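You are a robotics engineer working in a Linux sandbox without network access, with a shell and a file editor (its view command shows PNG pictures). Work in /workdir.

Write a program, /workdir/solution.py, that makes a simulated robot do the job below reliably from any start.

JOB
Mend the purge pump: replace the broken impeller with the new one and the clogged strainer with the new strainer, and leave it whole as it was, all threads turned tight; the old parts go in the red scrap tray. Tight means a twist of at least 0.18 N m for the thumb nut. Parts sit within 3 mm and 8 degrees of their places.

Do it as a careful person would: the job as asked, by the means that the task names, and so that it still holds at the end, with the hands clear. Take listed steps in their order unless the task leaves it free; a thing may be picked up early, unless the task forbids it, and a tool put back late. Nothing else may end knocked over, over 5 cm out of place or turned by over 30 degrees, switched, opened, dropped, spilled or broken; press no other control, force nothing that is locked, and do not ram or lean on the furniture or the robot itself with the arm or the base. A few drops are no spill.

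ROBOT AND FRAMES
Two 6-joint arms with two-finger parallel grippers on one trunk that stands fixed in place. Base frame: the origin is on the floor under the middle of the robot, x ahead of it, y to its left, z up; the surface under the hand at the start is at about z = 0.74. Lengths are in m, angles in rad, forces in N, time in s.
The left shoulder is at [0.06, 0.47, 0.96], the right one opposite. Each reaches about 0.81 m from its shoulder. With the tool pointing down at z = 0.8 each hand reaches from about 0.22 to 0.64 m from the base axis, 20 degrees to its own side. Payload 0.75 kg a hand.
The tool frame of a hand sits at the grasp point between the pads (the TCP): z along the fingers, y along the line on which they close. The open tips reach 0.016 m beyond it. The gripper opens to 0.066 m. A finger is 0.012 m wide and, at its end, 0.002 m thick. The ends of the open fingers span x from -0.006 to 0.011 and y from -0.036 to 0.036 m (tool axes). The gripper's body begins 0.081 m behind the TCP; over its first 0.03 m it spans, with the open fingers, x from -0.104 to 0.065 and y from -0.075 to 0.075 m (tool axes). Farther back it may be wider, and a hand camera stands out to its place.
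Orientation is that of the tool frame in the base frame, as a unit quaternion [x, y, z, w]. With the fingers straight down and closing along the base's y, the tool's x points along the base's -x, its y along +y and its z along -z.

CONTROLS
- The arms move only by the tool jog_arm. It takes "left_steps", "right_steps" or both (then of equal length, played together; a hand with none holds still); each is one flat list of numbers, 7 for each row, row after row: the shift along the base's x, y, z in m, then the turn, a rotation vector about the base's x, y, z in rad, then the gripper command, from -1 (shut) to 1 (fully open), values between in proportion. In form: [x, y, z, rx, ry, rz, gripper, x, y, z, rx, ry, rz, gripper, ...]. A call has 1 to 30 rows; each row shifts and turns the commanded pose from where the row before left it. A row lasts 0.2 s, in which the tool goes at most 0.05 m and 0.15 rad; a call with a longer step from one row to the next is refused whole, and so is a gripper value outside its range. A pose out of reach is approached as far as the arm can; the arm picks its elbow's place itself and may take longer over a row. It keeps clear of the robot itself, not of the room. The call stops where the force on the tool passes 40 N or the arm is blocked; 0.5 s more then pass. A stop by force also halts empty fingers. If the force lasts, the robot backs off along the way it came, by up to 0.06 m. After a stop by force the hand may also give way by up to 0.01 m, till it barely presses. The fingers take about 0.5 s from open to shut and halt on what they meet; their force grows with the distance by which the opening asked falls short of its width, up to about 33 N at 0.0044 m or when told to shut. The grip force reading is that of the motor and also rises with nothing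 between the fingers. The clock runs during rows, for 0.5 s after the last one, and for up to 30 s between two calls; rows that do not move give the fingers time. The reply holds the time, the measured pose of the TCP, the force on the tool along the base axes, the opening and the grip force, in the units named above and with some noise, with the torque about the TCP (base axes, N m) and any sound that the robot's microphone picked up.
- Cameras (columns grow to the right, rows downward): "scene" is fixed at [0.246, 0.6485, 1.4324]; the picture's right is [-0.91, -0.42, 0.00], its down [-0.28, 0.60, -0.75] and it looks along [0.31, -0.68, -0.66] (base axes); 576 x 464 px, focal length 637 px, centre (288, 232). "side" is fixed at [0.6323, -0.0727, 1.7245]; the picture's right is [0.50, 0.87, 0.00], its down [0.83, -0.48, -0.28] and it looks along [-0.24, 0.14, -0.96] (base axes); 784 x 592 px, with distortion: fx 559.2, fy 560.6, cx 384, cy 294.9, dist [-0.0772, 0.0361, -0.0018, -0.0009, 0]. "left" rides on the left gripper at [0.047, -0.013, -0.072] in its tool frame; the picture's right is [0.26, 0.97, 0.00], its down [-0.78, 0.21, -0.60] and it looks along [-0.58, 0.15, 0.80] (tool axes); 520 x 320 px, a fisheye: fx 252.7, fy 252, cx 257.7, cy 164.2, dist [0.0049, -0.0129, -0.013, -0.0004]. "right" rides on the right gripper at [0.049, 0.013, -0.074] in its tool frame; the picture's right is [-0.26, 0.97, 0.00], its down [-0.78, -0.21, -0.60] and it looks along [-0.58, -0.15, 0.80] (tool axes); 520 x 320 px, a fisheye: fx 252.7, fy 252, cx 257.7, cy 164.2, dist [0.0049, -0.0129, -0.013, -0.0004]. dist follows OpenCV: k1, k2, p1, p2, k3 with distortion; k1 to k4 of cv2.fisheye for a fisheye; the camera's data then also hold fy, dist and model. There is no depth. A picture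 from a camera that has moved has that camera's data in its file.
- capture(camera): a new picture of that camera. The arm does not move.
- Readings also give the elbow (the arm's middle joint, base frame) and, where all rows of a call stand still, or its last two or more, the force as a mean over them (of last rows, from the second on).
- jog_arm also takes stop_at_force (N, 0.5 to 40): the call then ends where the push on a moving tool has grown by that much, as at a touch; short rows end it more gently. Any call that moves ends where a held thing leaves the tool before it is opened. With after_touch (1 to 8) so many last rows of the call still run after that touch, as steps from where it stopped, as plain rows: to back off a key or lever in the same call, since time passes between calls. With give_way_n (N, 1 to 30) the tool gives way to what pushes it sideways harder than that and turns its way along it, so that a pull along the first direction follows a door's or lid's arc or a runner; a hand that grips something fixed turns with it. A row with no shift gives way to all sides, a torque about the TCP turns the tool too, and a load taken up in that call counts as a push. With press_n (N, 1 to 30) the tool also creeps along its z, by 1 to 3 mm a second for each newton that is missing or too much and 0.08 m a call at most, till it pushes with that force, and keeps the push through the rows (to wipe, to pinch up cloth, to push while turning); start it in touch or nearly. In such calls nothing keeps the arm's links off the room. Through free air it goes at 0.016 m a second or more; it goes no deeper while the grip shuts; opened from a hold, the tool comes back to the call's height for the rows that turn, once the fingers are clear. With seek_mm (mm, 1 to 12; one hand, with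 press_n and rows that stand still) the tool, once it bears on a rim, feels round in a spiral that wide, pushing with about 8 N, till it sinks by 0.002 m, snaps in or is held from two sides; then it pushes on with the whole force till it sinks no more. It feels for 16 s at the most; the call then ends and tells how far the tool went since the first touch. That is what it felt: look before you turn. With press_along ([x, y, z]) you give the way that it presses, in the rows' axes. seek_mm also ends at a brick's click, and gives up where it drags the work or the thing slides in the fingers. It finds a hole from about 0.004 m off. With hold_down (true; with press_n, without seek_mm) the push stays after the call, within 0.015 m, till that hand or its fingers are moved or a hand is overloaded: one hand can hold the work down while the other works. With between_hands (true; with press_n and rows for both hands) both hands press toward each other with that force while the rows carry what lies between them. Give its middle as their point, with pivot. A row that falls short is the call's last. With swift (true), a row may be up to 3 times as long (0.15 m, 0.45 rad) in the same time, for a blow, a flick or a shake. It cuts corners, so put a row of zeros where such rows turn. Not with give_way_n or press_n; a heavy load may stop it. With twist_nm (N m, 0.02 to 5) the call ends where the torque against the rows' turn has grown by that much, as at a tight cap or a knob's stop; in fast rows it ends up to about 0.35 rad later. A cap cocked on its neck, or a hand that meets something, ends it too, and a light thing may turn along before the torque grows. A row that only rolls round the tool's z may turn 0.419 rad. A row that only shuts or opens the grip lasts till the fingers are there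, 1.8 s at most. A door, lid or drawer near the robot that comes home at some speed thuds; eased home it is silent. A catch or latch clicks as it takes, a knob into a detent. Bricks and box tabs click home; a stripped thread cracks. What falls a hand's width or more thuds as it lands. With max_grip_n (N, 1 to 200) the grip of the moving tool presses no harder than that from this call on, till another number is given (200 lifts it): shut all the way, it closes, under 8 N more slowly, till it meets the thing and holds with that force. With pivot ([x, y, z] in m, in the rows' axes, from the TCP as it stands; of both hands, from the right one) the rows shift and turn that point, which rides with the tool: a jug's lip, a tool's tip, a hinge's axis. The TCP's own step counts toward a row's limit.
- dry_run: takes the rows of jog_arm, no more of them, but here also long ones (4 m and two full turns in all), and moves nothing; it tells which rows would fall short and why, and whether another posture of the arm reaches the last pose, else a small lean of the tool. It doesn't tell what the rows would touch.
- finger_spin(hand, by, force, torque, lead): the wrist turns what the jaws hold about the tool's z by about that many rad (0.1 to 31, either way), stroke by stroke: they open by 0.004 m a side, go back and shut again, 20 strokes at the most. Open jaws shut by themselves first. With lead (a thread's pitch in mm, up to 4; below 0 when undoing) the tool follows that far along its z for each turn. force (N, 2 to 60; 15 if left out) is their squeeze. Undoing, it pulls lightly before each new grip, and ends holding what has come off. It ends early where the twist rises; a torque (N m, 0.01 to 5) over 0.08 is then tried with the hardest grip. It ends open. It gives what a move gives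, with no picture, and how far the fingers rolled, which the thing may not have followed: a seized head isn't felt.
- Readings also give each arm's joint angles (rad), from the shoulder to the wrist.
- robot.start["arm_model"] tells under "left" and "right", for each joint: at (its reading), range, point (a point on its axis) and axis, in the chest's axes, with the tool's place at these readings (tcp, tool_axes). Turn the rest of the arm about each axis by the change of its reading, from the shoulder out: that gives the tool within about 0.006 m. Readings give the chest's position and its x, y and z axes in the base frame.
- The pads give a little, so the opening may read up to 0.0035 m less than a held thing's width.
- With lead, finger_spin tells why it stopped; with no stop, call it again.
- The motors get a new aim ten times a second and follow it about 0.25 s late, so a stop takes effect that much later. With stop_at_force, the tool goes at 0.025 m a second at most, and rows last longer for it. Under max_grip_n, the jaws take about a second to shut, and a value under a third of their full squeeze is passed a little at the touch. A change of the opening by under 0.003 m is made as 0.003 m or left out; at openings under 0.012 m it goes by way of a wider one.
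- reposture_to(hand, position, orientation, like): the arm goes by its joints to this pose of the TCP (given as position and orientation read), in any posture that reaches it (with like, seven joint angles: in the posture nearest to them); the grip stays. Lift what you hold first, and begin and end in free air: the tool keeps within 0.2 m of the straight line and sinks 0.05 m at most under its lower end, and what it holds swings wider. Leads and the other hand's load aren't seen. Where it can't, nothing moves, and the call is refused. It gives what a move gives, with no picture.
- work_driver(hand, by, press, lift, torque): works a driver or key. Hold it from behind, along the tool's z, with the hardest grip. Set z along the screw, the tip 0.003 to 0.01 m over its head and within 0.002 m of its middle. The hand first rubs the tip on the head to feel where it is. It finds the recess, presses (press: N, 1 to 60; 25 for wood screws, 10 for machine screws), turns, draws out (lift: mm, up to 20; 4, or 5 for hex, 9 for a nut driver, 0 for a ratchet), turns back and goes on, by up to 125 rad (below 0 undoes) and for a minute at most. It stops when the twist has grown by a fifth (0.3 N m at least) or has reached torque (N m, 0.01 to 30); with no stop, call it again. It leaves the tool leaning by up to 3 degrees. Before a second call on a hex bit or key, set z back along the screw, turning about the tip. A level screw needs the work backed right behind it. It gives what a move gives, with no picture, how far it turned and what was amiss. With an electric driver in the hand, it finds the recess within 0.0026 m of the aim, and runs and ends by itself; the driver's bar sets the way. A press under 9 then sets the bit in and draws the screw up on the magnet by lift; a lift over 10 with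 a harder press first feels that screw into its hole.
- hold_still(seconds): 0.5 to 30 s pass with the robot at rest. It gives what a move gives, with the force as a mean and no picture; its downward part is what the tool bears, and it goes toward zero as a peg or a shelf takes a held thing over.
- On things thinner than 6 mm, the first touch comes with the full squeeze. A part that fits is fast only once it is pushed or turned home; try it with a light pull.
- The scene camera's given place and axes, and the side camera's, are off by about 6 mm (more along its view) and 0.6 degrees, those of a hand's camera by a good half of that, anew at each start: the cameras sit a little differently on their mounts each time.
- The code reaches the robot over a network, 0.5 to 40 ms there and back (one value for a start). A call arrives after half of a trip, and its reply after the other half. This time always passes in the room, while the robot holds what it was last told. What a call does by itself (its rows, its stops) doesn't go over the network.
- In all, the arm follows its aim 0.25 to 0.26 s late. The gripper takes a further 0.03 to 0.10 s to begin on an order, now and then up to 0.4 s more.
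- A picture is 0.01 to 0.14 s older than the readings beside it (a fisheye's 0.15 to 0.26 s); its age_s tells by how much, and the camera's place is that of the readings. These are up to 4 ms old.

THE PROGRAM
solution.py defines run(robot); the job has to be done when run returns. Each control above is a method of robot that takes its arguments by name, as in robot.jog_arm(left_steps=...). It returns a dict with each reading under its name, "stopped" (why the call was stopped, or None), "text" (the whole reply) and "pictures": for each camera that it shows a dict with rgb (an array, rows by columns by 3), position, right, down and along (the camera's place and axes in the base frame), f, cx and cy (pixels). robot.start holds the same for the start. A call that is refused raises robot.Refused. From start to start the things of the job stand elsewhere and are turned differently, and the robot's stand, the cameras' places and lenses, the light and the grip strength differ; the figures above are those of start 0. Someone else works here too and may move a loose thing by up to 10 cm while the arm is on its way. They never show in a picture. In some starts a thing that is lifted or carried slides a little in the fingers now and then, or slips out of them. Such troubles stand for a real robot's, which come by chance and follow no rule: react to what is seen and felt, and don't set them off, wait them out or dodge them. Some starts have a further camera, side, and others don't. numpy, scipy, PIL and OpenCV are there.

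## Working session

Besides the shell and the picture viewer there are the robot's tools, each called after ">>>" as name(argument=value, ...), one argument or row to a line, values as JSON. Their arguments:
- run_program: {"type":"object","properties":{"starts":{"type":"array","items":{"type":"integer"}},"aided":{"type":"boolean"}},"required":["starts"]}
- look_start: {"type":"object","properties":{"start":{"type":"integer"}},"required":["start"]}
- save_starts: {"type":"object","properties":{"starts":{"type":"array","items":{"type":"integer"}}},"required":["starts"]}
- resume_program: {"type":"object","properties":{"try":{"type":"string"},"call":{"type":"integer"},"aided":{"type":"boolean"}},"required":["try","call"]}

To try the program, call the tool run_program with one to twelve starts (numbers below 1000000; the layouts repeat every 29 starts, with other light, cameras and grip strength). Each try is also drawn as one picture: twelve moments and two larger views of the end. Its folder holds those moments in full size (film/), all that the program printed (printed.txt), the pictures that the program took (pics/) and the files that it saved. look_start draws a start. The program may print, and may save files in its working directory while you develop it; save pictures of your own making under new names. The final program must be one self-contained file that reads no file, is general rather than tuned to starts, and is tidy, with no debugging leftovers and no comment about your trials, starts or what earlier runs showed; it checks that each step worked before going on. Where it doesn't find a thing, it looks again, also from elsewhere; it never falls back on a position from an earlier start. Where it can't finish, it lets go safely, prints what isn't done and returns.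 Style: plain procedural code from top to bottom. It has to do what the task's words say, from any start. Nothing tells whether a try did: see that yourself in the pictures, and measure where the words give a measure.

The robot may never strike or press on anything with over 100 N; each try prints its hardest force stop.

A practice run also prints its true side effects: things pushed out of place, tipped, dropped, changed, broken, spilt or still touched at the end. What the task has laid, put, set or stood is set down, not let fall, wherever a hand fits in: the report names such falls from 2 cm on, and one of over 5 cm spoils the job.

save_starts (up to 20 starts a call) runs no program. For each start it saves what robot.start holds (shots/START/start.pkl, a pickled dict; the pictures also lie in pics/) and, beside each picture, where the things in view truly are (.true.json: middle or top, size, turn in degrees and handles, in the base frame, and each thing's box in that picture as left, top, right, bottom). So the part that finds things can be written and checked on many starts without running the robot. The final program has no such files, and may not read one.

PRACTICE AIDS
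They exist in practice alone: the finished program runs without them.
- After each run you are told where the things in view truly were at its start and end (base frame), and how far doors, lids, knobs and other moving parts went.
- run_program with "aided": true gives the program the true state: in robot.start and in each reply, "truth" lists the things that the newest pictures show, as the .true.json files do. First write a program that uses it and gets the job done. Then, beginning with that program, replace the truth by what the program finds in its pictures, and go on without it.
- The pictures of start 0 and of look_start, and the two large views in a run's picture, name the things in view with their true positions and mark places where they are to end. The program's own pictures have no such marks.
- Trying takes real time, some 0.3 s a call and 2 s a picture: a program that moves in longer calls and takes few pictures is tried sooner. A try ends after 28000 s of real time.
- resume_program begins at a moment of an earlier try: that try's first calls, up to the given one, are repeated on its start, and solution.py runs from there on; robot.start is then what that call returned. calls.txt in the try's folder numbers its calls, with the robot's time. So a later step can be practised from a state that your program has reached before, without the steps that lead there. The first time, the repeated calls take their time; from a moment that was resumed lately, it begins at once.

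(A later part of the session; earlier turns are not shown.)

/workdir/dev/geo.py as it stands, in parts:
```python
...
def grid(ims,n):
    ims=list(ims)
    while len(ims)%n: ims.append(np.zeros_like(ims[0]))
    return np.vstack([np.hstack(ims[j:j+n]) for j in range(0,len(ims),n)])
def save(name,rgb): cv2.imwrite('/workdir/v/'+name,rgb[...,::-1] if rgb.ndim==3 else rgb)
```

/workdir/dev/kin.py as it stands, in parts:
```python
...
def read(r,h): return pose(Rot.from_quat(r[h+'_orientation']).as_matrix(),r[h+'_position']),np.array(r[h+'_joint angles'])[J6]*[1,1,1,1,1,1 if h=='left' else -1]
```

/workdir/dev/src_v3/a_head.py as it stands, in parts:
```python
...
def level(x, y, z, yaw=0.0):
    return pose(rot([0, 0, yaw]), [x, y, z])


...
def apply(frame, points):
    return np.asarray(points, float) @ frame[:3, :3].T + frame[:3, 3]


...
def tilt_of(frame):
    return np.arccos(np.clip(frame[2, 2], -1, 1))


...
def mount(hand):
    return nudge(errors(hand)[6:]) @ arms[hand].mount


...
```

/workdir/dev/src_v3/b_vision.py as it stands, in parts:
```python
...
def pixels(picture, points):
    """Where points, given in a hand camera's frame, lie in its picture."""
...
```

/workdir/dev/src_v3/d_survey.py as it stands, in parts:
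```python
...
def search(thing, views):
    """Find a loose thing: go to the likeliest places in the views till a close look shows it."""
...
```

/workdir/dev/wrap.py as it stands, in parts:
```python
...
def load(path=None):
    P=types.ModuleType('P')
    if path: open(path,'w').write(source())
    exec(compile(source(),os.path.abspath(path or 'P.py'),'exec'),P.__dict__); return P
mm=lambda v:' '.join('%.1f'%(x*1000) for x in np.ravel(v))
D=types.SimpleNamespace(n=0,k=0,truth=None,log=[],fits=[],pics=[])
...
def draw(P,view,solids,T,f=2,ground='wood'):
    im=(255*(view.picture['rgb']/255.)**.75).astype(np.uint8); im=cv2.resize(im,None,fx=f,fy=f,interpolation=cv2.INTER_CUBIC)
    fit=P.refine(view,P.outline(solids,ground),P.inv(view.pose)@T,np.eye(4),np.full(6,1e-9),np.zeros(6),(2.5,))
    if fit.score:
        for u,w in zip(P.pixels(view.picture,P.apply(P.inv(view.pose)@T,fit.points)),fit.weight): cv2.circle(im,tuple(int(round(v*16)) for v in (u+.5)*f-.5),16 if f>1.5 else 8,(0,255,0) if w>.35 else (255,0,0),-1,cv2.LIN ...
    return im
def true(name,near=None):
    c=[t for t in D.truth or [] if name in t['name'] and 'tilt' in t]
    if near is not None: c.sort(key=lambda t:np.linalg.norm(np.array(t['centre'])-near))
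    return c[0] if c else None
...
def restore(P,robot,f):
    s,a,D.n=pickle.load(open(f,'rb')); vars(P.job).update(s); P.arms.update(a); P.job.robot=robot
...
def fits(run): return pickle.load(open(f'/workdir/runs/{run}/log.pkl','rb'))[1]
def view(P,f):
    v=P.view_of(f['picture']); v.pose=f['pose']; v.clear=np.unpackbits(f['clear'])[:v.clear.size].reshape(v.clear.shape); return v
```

View /workdir/runs/019_start0/film.png

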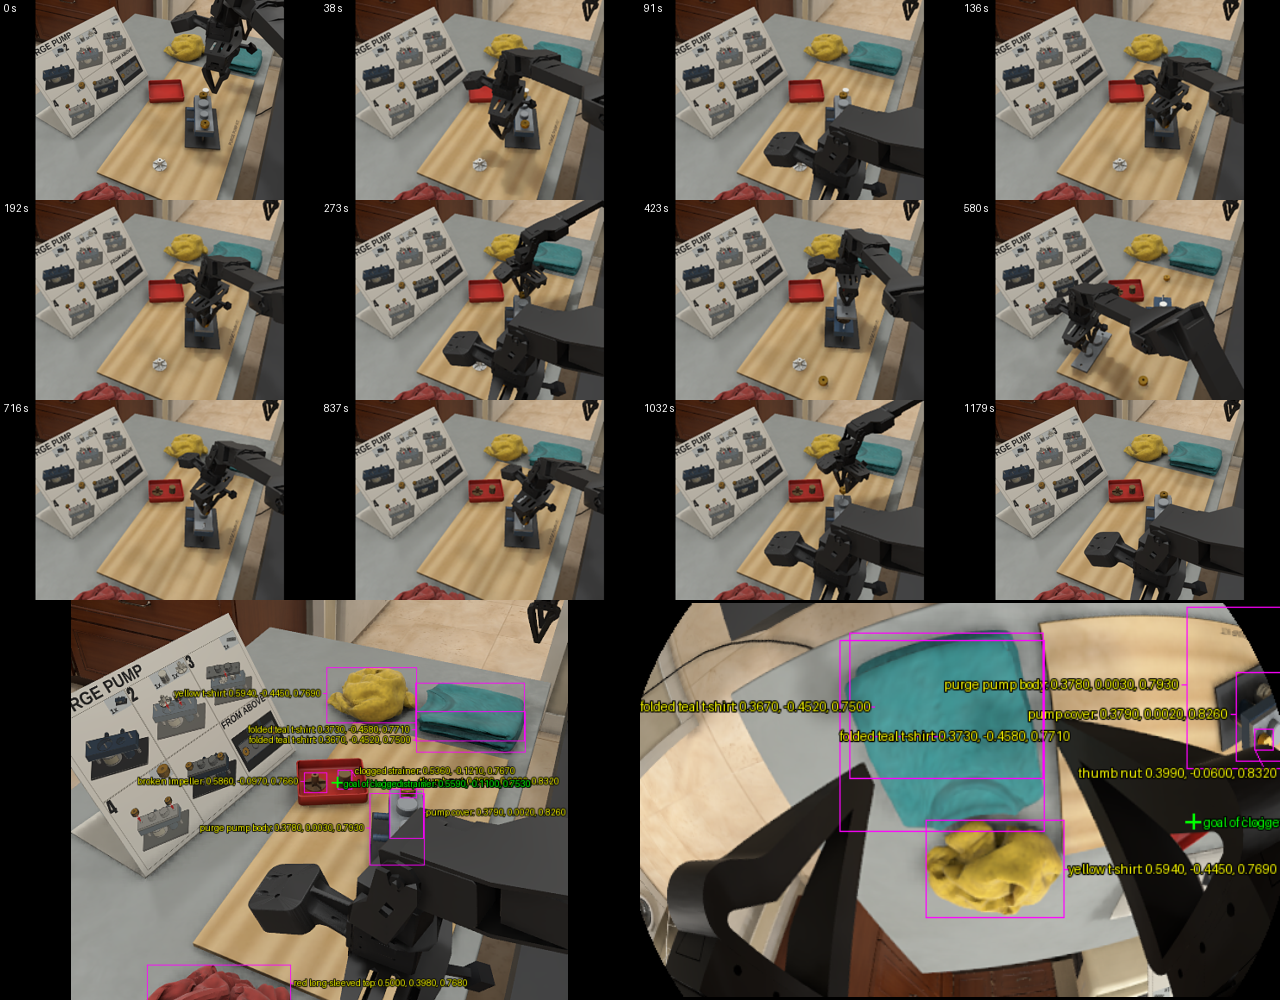

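```bash
cd /workdir && head -14 runs/019_start20/out.txt | cut -c1-120; for s in 0 12 16 19 23; do echo == $s; grep -E "hover|seen foot|STEP (fit|screw)" runs/019_start$s/out.txt | awk '{ if ($1=="STEP") print; else if ($2=="hover") printf "%s h(%s %s) ",$1,$4,$5; else print "->",$4,$5,$6,"tilt",$8,$9,"Fz",$(NF-2) }'; done
```

```text
   spot 15 spot 0.53 442.0 66.0 -98
   fit 18 find_pump 0.35 d 18.1 -3.7 -3.4 | -25 -31 129 at 460.1 62.3 745.6
   spot 18 spot 0.40 409.0 -327.0 0
   fit 21 find_pump 0.13 d 25.3 26.0 -19.0 | 35 -84 -6 at 434.3 -301.0 730.0
   spot 21 spot 0.20 574.0 -201.0 -174
   fit 23 find_pump 0.14 d -3.4 -47.6 26.0 | -88 -31 -69 at 570.6 -248.6 775.0
Trouble trying to find the pump and the parts: the pump does not show on the table
   spot 42 spot 0.59 451.0 63.0 -87
   fit 45 find_pump 0.76 d 10.0 -0.2 -2.3 | -12 5 -28 at 461.0 62.8 746.7
   fit 52 see_pump 0.75 d 0.9 1.3 0.1 | -3 -2 7 at 461.9 64.1 749.1
   fit 60 see_pump 0.77 d -3.6 1.7 4.5 | 24 25 -38 at 457.6 66.7 753.5
   spot 73 find_board 0.67 529.0 27.0 -90
   spot 73 spot 0.56 601.0 -207.0 -92
   fit 76 <genexpr> 0.78 d -1.9 1.0 -5.7 | -1 0 48 at 599.1 -206.0 743.3
== 0
299 h(0.4 -0.5) -> 0.9 0.6 0.4 tilt 9.3 4.2 Fz 8.9
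STEP fit the new impeller True
347 h(-0.3 0.2) -> -0.5 0.3 0.4 tilt -13.1 16.3 Fz 6.1
STEP fit the new strainer True
372 h(0.5 0.1) -> 1.2 0.0 0.9 tilt 6.1 -54.6 Fz 6.4
STEP fit the cover True
398 h(-0.5 0.3) -> -0.0 0.7 11.2 tilt 20.1 28.8 Fz 9.5
405 h(-0.4 -0.5) -> 0.2 0.9 11.3 tilt 2.5 13.3 Fz 8.8
411 h(-0.4 0.1) -> 0.7 -0.2 11.8 tilt 0.2 -6.0 Fz 10.0
421 h(0.5 0.3) -> 1.8 -0.1 12.8 tilt 3.0 2.4 Fz 5.8
427 h(-1.2 -0.4) -> 0.3 -0.3 11.7 tilt 18.8 10.6 Fz 9.7
434 h(0.1 -0.1) -> 1.0 -0.2 12.1 tilt 14.5 12.2 Fz 8.5
442 h(-0.7 0.4) -> 0.2 0.4 12.1 tilt 43.0 32.5 Fz 8.0
450 h(-0.3 -0.9) -> 0.2 -1.1 12.1 tilt 27.2 23.4 Fz 9.7
456 h(0.8 0.1) -> 3.0 0.9 14.2 tilt -2.9 -4.9 Fz 8.1
462 h(-1.2 0.2) -> 0.0 0.9 14.6 tilt 12.6 0.2 Fz 7.9
472 h(0.2 -1.8) -> -0.1 -1.1 12.9 tilt 17.5 15.9 Fz 9.4
479 h(0.7 1.2) -> 0.7 0.6 14.2 tilt 17.7 14.8 Fz 8.9
492 h(0.1 0.6) -> 0.1 -0.8 13.2 tilt 9.2 -0.1 Fz 9.4
497 h(-0.6 0.2) -> 0.1 -1.7 12.6 tilt 17.7 4.8 Fz 9.7
502 h(-0.1 0.0) -> 2.0 0.2 14.6 tilt 9.6 -2.4 Fz 8.8
508 h(0.4 -0.0) -> 2.0 1.2 14.5 tilt 2.6 -3.5 Fz 7.1
517 h(-1.0 -0.2) -> 0.3 -1.1 12.9 tilt 13.9 4.0 Fz 10.7
527 h(0.6 -0.7) -> 1.5 0.3 14.4 tilt 16.2 1.7 Fz 8.1
533 h(0.0 0.6) -> 0.7 1.0 14.4 tilt 25.3 -2.9 Fz 7.7
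539 h(-0.8 -0.4) -> 0.2 -1.1 13.0 tilt 32.0 6.8 Fz 7.3
548 h(0.7 0.5) -> 1.8 0.3 14.4 tilt 28.0 -6.6 Fz 6.8
556 h(-1.3 0.2) -> 0.5 1.4 14.6 tilt 1.2 -8.6 Fz 9.7
565 h(0.6 -1.5) -> 2.4 0.1 14.5 tilt -9.2 -2.9 Fz 8.8
571 h(0.8 1.3) -> 1.4 2.0 14.6 tilt -0.4 -8.1 Fz 6.8
585 h(0.1 0.3) -> 0.7 -0.5 14.0 tilt 14.9 5.3 Fz 9.4
591 h(-0.2 -0.0) -> 0.3 0.4 14.6 tilt 20.6 6.6 Fz 9.8
601 h(0.2 0.6) -> 0.1 -1.9 12.8 tilt 19.0 10.4 Fz 8.9
611 h(-0.4 -0.0) -> 2.7 1.6 14.7 tilt 1.0 -9.1 Fz 7.4
617 h(-0.4 -0.2) -> 0.5 0.3 14.7 tilt 13.4 -3.1 Fz 7.5
627 h(1.6 -0.6) -> 2.1 0.7 14.6 tilt 9.0 -3.2 Fz 10.6
635 h(0.1 1.0) -> 1.0 1.1 14.7 tilt 14.4 -0.5 Fz 8.0
645 h(-1.7 -1.2) -> -0.9 -2.2 6.9 tilt 35.5 27.0 Fz 6.3
STEP screw the left nut tight True
753 h(0.2 -0.8) -> 0.2 0.1 6.0 tilt -33.5 52.6 Fz 5.5
STEP screw the right nut tight True
== 12
354 h(-0.7 -0.3) -> 0.4 0.4 0.1 tilt 21.9 19.1 Fz 9.1
STEP fit the new impeller True
407 h(-1.4 -1.0) -> 0.4 0.5 -0.4 tilt 13.5 9.6 Fz 5.5
STEP fit the new strainer True
430 h(-0.4 0.2) -> 1.1 1.1 0.2 tilt 0.8 -4.9 Fz 6.3
STEP fit the cover True
459 h(0.5 -0.5) -> 0.3 -0.7 12.0 tilt 6.7 4.0 Fz 9.8
468 h(-0.0 -0.5) -> 0.4 0.2 12.8 tilt 13.6 6.0 Fz 7.6
473 h(-0.2 -0.2) -> 1.7 0.1 12.7 tilt 47.0 33.2 Fz 8.7
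480 h(0.2 0.2) -> 0.8 -0.6 11.8 tilt 15.4 22.0 Fz 9.0
486 h(-0.3 0.3) -> -0.3 -1.2 5.9 tilt 2.1 -9.9 Fz 8.8
STEP screw the left nut tight True
596 h(0.5 -0.2) -> -0.3 0.4 5.6 tilt -5.7 9.8 Fz 9.9
STEP screw the right nut tight True
== 16
297 h(-0.3 -0.0) -> 1.2 1.2 1.2 tilt -65.2 37.9 Fz 8.8
STEP fit the new impeller True
349 h(-0.6 -0.3) -> -0.2 0.8 -0.6 tilt 20.6 28.0 Fz 3.1
STEP fit the new strainer True
373 h(0.0 -0.0) -> 0.5 1.0 -0.2 tilt -0.8 2.5 Fz 7.8
STEP fit the cover True
399 h(-0.4 -0.2) -> 0.7 0.2 12.2 tilt -11.0 -11.4 Fz 6.8
405 h(-0.1 0.1) -> 1.5 1.7 13.4 tilt -19.0 -24.3 Fz 8.0
413 h(0.3 -0.0) -> 0.3 -0.8 5.7 tilt -5.4 -12.9 Fz 7.2
STEP screw the left nut tight True
514 h(0.3 -0.1) -> -0.7 -1.2 5.9 tilt -11.4 -3.3 Fz 8.4
STEP screw the right nut tight True
== 19
284 h(-0.2 0.3) -> 1.0 0.7 1.1 tilt 10.7 -9.9 Fz 9.3
STEP fit the new impeller True
336 h(-0.5 -0.1) -> 1.9 0.4 -0.7 tilt 5.2 8.5 Fz 4.5
STEP fit the new strainer True
361 h(-0.0 0.6) -> -1.1 0.9 0.1 tilt 0.2 -3.1 Fz 9.8
STEP fit the cover True
389 h(-0.5 -0.2) -> 0.5 -0.1 12.6 tilt 6.1 1.2 Fz 6.6
394 h(-0.2 -0.1) -> 1.6 0.4 13.3 tilt 8.0 -1.1 Fz 7.7
402 h(-0.2 -0.2) -> -0.7 -1.0 6.2 tilt 34.6 28.3 Fz 9.3
STEP screw the left nut tight True
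513 h(-0.4 -0.1) -> 0.2 0.5 4.4 tilt 2.1 13.7 Fz 7.8
STEP screw the right nut tight True
== 23
338 h(0.0 -0.5) -> 0.4 0.3 -0.2 tilt -1.7 -2.7 Fz 6.9
STEP fit the new impeller True
389 h(0.3 -0.7) -> 1.2 0.1 -1.2 tilt -0.4 22.0 Fz 3.9
STEP fit the new strainer True
420 h(0.6 0.3) -> -0.5 1.0 0.0 tilt 6.2 1.2 Fz 3.9
STEP fit the cover True
452 h(0.5 -1.1) -> -0.5 -1.3 6.1 tilt 24.1 2.6 Fz 6.5
STEP screw the left nut tight True
553 h(0.1 -0.4) -> -0.1 0.9 12.0 tilt 0.4 7.2 Fz 8.9
558 h(-0.4 -0.0) -> 0.6 0.3 4.5 tilt 0.3 9.8 Fz 5.0
STEP screw the right nut tight True
```

```bash
cd /workdir && for s in 12 19 23 9; do echo; echo == $s; sed -n '/STEP fit the cover/,$p' runs/019_start$s/out.txt | grep -E "stroke|nut tip|STEP scr" | awk '{ if ($2=="stroke") printf "%s%s ", ($1>p+1?"|":""), $NF; else if ($1=="STEP") print ""; else printf "(%s/%s) ", $(NF-2),$NF; p=$1 }' | cut -c 90-; done; grep -h MARK runs/019_start0/out.txt | sed -E 's/.*(MARK [0-9]+ [0-9]+).*(body[^;]*;).*(pump cove[^;]*).*/\1 \2 \3/' | tail -5
```

```text
== 12
05 |0.0 |0.0 (2.3/2.1) |0.07 |0.02 |0.05 |0.03 (1.1/0.9) |0.04 |0.03 |-0.02 0.05 0.0 0.05 0.03 0.08 |-0.02 0.06 0.04 -0.01 0.0 -0.01 (0.0/-0.2) |-0.02 0.01 0.04 0.04 -0.03 0.1 |0.2 0.22 0.21 0.16 0.29 0.42 (0.0/-0.3) 
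.8) |0.03 |0.01 0.07 |0.05 0.05 |0.04 (2.6/2.7) |0.02 |0.02 |0.01 |0.0 (1.5/1.5) |0.04 0.02 |0.04 |0.06 |0.04 0.05 0.02 0.04 0.0 0.02 0.03 (0.3/0.3) |0.01 0.02 0.04 0.01 0.0 -0.02 |-0.02 0.01 0.02 0.04 0.26 0.26 0.29 0.24 |0.2 0.15 0.4 (0.0/0.1) 

== 19
 |0.04 |0.02 (2.5/2.5) |0.02 |0.02 |0.0 |0.02 (1.4/1.4) |0.0 |0.01 |0.01 |0.02 0.0 0.02 0.02 -0.02 0.03 0.04 (0.2/0.2) |0.02 0.04 0.05 0.07 0.05 0.03 |0.03 0.06 0.01 0.05 0.07 0.28 0.23 |0.27 (0.0/-0.1) 
.03 0.1 |0.04 0.05 |0.06 0.11 (2.4/2.4) |0.01 |0.07 |0.05 0.1 |0.04 0.08 (1.2/1.1) |-0.02 |-0.04 0.08 |0.06 0.11 0.05 0.06 0.06 -0.02 |0.09 0.1 0.07 0.05 0.07 0.08 (0.0/-0.1) |0.01 0.02 0.01 0.06 0.03 -0.01 |0.15 0.2 0.25 0.38 0.51 (0.0/-0.2) 

== 23
|0.01 |0.0 (2.6/2.5) |0.02 |0.03 |0.03 |0.02 (1.4/1.4) |0.1 |0.03 |0.05 |0.04 0.02 0.06 0.02 0.05 0.02 0.03 (0.2/-0.0) |0.0 0.01 0.02 0.03 0.06 0.03 |0.13 0.28 0.16 0.24 0.32 (0.0/-0.3) 
.04 0.06 |0.02 0.07 |0.02 |0.09 (2.5/2.4) |0.04 0.07 |-0.02 |0.03 |0.06 0.04 (1.3/1.1) |0.04 |0.06 |0.02 0.08 0.04 0.04 0.03 0.08 |0.01 0.03 0.08 0.07 0.02 0.08 (0.0/-0.4) |0.03 0.0 0.0 0.01 0.05 0.05 |0.04 0.08 0.2 0.26 0.37 0.51 (0.0/-0.0) 

== 9
 |0.01 |-0.01 (2.5/2.6) |0.05 |0.05 |0.02 |0.05 (1.4/1.3) |0.01 |0.04 |0.07 |0.05 0.03 0.01 0.08 0.01 0.02 (0.2/0.3) |0.05 0.03 0.0 -0.03 0.01 0.04 |0.03 0.02 0.14 0.22 0.27 0.33 (0.0/0.0) 
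|0.01 |0.05 0.05 (2.4/2.4) |0.06 |0.01 |0.03 |0.05 0.06 (1.3/1.1) |0.05 0.04 |0.01 |0.0 0.04 0.05 0.02 0.03 0.02 |-0.02 0.03 0.01 -0.02 0.04 0.06 (0.1/-0.1) |0.03 0.02 0.08 0.03 -0.02 0.01 |0.06 0.05 0.25 0.18 0.27 0.38 (0.0/-0.3) 
MARK 9 354 body 378 5 793 y-71 t0; pump cove 542 184 760 y-91 t0
MARK 10 380 body 378 5 793 y-71 t0; pump cove 379 4 826 y-71 t0
MARK 11 732 body 378 5 793 y-71 t0; pump cove 379 4 826 y-71 t0
MARK 12 846 body 378 3 793 y-72 t0; pump cove 379 2 826 y-72 t0
MARK 13 849 body 378 3 793 y-72 t0; pump cove 379 2 826 y-72 t0
```

```bash
cd /workdir && cat > /tmp/stud.py <<'E'
import sys; sys.path.insert(0,'/workdir/dev')
from wrap import *
import geo,re
P=load(); ims=[]
for s in (0,12,19,23):
    L=open(f'/workdir/runs/019_start{s}/out.txt').read(); F=fits(f'019_start{s}')
    for k in (10,11):
        n0=int(re.search(r'MARK %d (\d+)'%k,L).group(1)); fs=[f for f in F if f['n']>n0 and f['who']=='see_pump'][:2]
        for f in fs:
            v=view(P,f); im=draw(P,v,f['solids'],f['T'],f=3); x=-.066 if k==10 else .066
            u=(P.pixels(v.picture,P.apply(P.inv(v.pose)@f['T'],[[x,0,.0885],[x,0,.074]]))+.5)*3
            for q in u: cv2.drawMarker(im,tuple(q.astype(int)),(255,0,255),0,8)
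            c=u.mean(0).astype(int); im=cv2.copyMakeBorder(im,300,300,300,300,0); ims.append(im[c[1]+120:c[1]+480,c[0]+90:c[0]+510])
geo.save('stud.png',geo.grid(ims,4))
E
python3 /tmp/stud.py
```

```text
(no output)
```

View /workdir/v/stud.png

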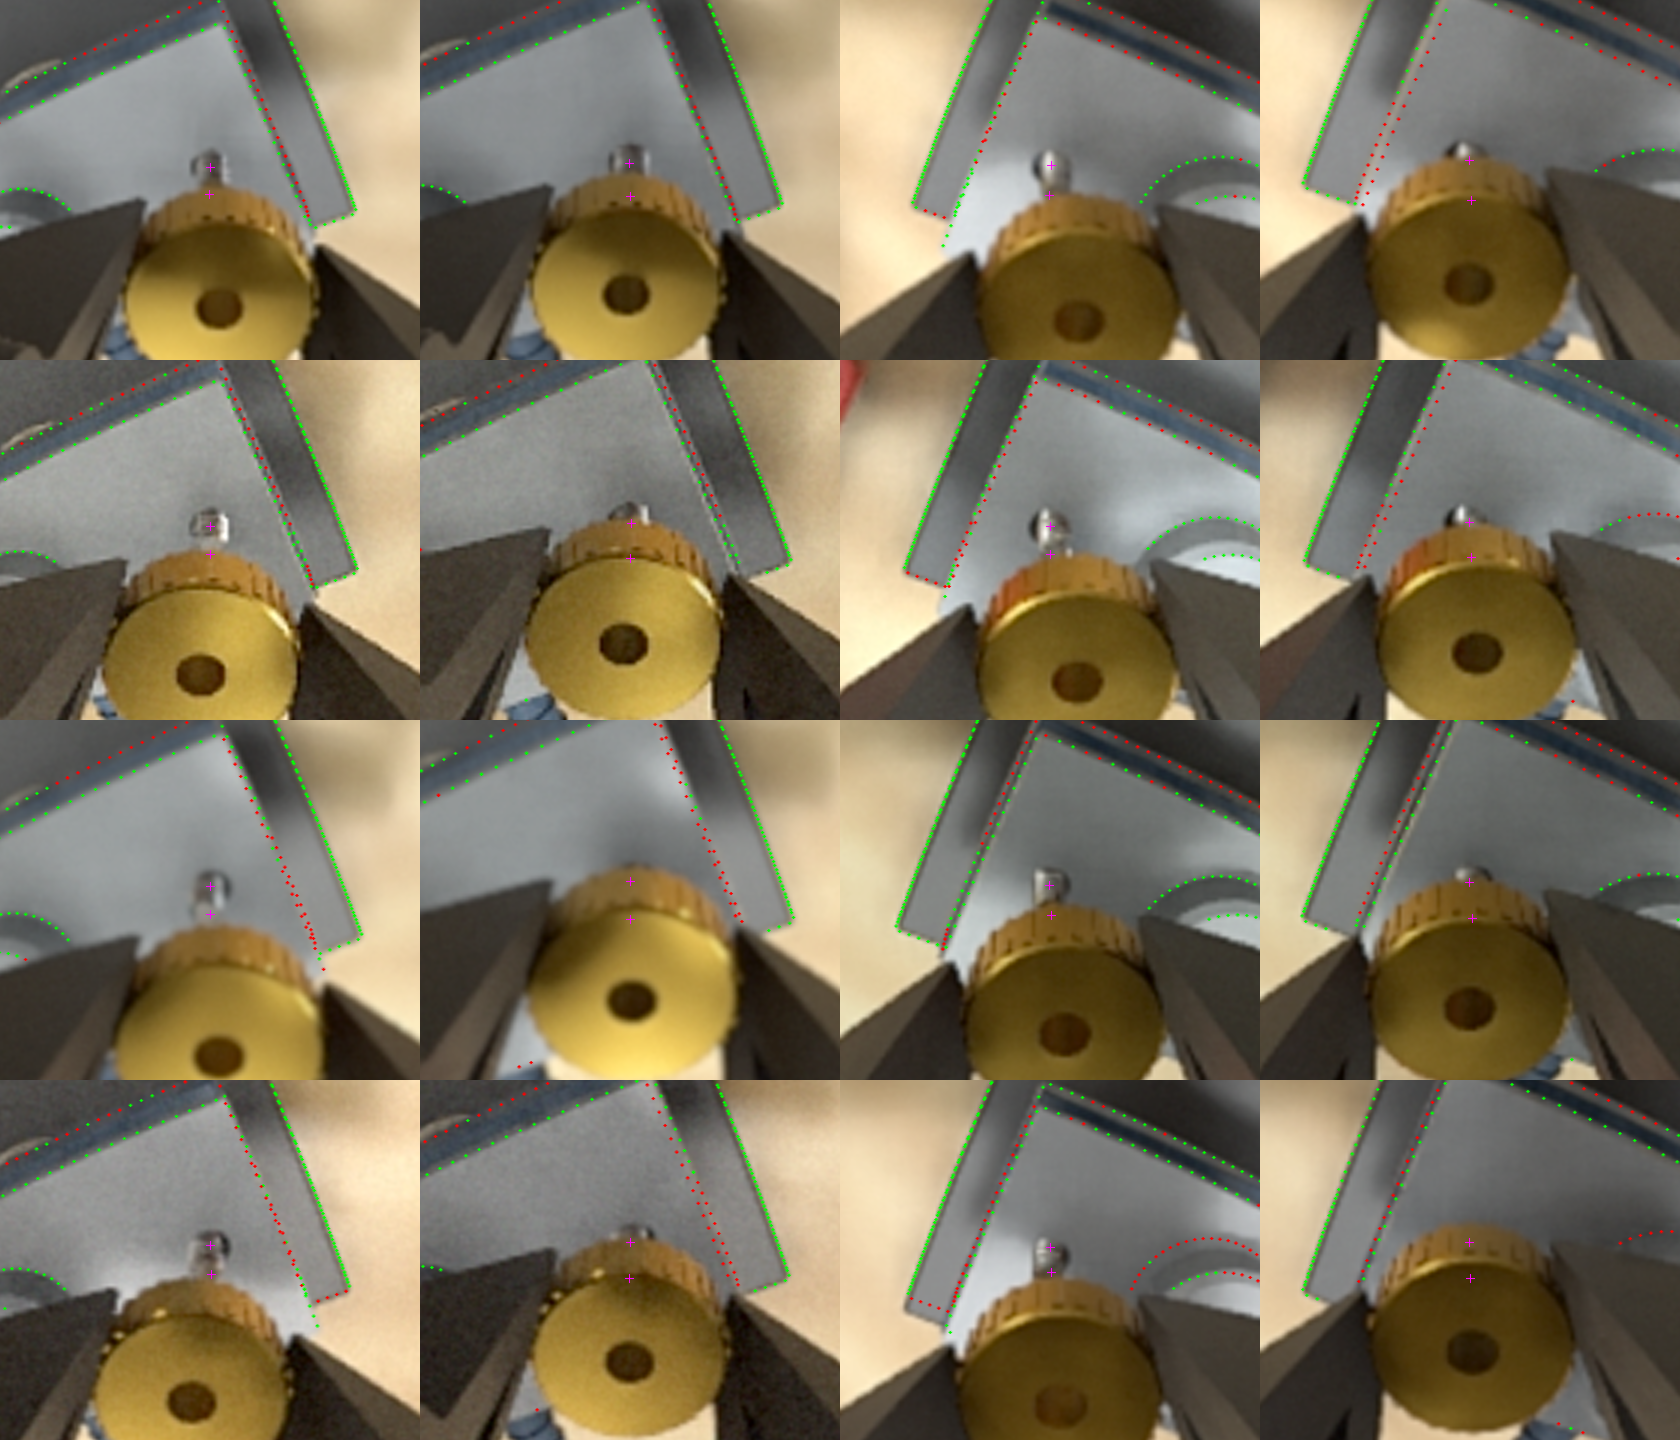

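```bash
cd /workdir && cat > /tmp/hold.py <<'E'
import sys; sys.path.insert(0,'/workdir/dev')
from wrap import *
import geo,re
P=load(); s=0
F=fits(f'019_start{s}'); restore(P,None,'/workdir/runs/019_start0/state_10.pkl'); M=P.mount('left')
by={}
for f in F:
    if 385<f['n']<655: by.setdefault(f['n'],{})[f['who']]=f
k=0
for n,d in by.items():
    if 'look' in d and 'see_pump' in d:
        k+=1
        if k>14 and k%3: continue
        D.truth=d['look']['picture']['truth']; T=d['look']['T']; B=d['see_pump']['T']; t=true('thumb nut',T[:3,3]); b=true('body')
        R=P.inv(B)@T; H=M@P.inv(d['look']['pose'])@T
        tb=P.apply(P.inv(P.level(*b['centre'][:2],.749,np.radians(b['yaw']))),t['centre'])
        print(n,'%.2f %.2f'%(d['look']['score'],d['see_pump']['score']),'est mid',mm(P.apply(R,[0,0,.0092])-[-.066,0,0]),'true',mm(tb-[-.066,0,0]),'tilt est %.1f true %d'%(np.degrees(P.tilt_of(R)),t['tilt']),'hold',mm(P.apply(H,[0,0,.013])),'ax',mm(H[:2,2]))
E
python3 /tmp/hold.py
```

```text
394 0.64 0.78 est mid -2.3 -1.5 123.6 true -0.7 -0.3 125.0 tilt est 0.3 true 1 hold 0.3 -0.1 11.4 ax 8.4 -7.3
396 0.64 0.73 est mid 1.4 1.4 106.5 true 2.1 1.9 108.0 tilt est 0.3 true 1 hold 0.3 -0.1 11.4 ax 0.8 -8.4
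401 0.74 0.68 est mid 0.2 1.0 94.4 true 1.5 0.0 95.0 tilt est 2.0 true 1 hold 0.3 -0.0 11.3 ax -8.9 -6.3
403 0.66 0.73 est mid -0.0 -1.5 99.9 true 0.2 -0.6 101.0 tilt est 1.9 true 2 hold 0.3 -0.0 11.4 ax -16.2 -6.0
408 0.77 0.77 est mid 0.2 1.0 94.5 true 1.5 0.0 96.0 tilt est 0.8 true 0 hold 0.4 -0.0 11.3 ax -19.4 -5.5
410 0.73 0.76 est mid -1.2 -1.0 99.8 true 0.2 -0.6 101.0 tilt est 0.2 true 0 hold 0.4 -0.1 11.3 ax -19.7 -6.3
414 0.73 0.75 est mid 0.7 -0.3 95.0 true 1.8 0.9 96.0 tilt est 0.3 true 0 hold 0.4 -0.0 11.2 ax -20.9 -6.1
416 0.70 0.76 est mid 0.2 -0.4 99.3 true 1.5 0.0 101.0 tilt est 0.2 true 0 hold 0.4 -0.0 11.3 ax -25.3 -6.0
424 0.70 0.74 est mid 1.8 -0.1 96.0 true 2.8 0.6 97.0 tilt est 0.2 true 0 hold 0.5 -0.0 11.3 ax -28.4 -5.8
426 0.66 0.75 est mid 0.1 0.6 103.3 true 2.1 1.9 105.0 tilt est 0.4 true 0 hold 0.5 -0.1 11.3 ax -26.1 -7.2
430 0.72 0.75 est mid 0.4 -0.2 94.9 true 1.8 0.9 96.0 tilt est 1.2 true 1 hold 0.6 -0.0 11.1 ax -39.4 -6.7
432 0.68 0.76 est mid -0.3 0.8 102.4 true 0.9 1.3 104.0 tilt est 0.7 true 1 hold 0.6 -0.1 11.2 ax -33.4 -7.0
437 0.65 0.74 est mid 1.1 -0.1 95.3 true 2.8 0.6 97.0 tilt est 1.1 true 1 hold 0.6 -0.1 11.1 ax -39.2 -6.5
439 0.63 0.75 est mid 0.5 -0.3 103.0 true 1.8 0.9 104.0 tilt est 0.7 true 1 hold 0.5 -0.1 11.1 ax -35.0 -7.4
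445 0.63 0.74 est mid 0.6 0.7 95.3 true 2.1 1.9 96.0 tilt est 3.1 true 4 hold 0.9 -0.1 10.6 ax -70.9 -6.1
455 0.65 0.74 est mid -0.4 -1.1 103.2 true 1.5 0.0 104.0 tilt est 2.5 true 0 hold 0.9 -0.1 10.3 ax -132.5 -2.4
465 0.63 0.74 est mid 0.1 0.9 97.8 true 1.2 2.2 98.0 tilt est 0.7 true 2 hold 1.1 -0.2 9.9 ax -139.1 2.8
477 0.69 0.74 est mid 1.2 -0.8 101.9 true 2.8 0.6 102.0 tilt est 1.1 true 2 hold 1.1 -0.2 10.1 ax -147.1 6.8
491 0.68 0.71 est mid 0.2 0.2 109.0 true 0.2 2.5 110.0 tilt est 0.4 true 3 hold 0.9 -0.2 10.4 ax -145.6 11.0
500 0.72 0.70 est mid 0.2 -1.7 95.8 true 0.5 0.3 96.0 tilt est 1.1 true 2 hold 1.2 -0.1 10.0 ax -156.2 16.5
507 0.71 0.69 est mid -0.4 -0.1 102.3 true -0.1 1.6 102.0 tilt est 1.0 true 3 hold 1.2 -0.1 10.0 ax -162.2 23.8
520 0.68 0.70 est mid 0.4 -1.1 96.1 true 0.9 1.3 96.0 tilt est 0.8 true 2 hold 1.2 -0.1 10.0 ax -162.6 28.2
532 0.70 0.69 est mid 0.9 0.3 104.0 true 1.2 2.2 104.0 tilt est 0.7 true 2 hold 1.1 -0.1 10.0 ax -171.0 25.9
542 0.71 0.70 est mid 0.5 -1.1 96.2 true 0.9 1.3 96.0 tilt est 1.9 true 3 hold 1.3 -0.2 9.8 ax -177.9 25.1
553 0.69 0.70 est mid 1.9 0.8 104.5 true 2.5 2.8 105.0 tilt est 1.4 true 3 hold 1.1 -0.2 10.0 ax -179.0 22.4
568 0.71 0.70 est mid 2.3 0.1 97.7 true 2.5 2.8 98.0 tilt est 0.6 true 3 hold 1.2 -0.2 9.9 ax -179.1 25.8
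581 0.73 0.70 est mid -1.3 -2.0 125.3 true -0.4 0.7 126.0 tilt est 0.5 true 3 hold 1.1 -0.2 10.0 ax -180.5 25.1
590 0.75 0.70 est mid -0.2 -0.8 101.6 true -0.4 0.7 102.0 tilt est 1.3 true 2 hold 1.3 -0.2 9.8 ax -194.8 25.7
604 0.75 0.71 est mid 0.3 -1.8 96.0 true 0.2 -0.6 96.0 tilt est 1.2 true 2 hold 1.4 -0.2 9.7 ax -196.6 25.9
616 0.75 0.68 est mid 0.7 0.8 104.0 true 1.2 2.2 104.0 tilt est 0.3 true 3 hold 1.3 -0.2 9.8 ax -199.2 25.9
630 0.76 0.70 est mid 2.2 0.7 97.8 true 2.1 1.9 98.0 tilt est 0.5 true 3 hold 1.3 -0.2 9.7 ax -200.0 26.1
640 0.74 0.69 est mid -0.5 1.1 103.0 true -0.7 2.9 103.0 tilt est 0.8 true 3 hold 1.3 -0.2 9.7 ax -198.0 25.0
```

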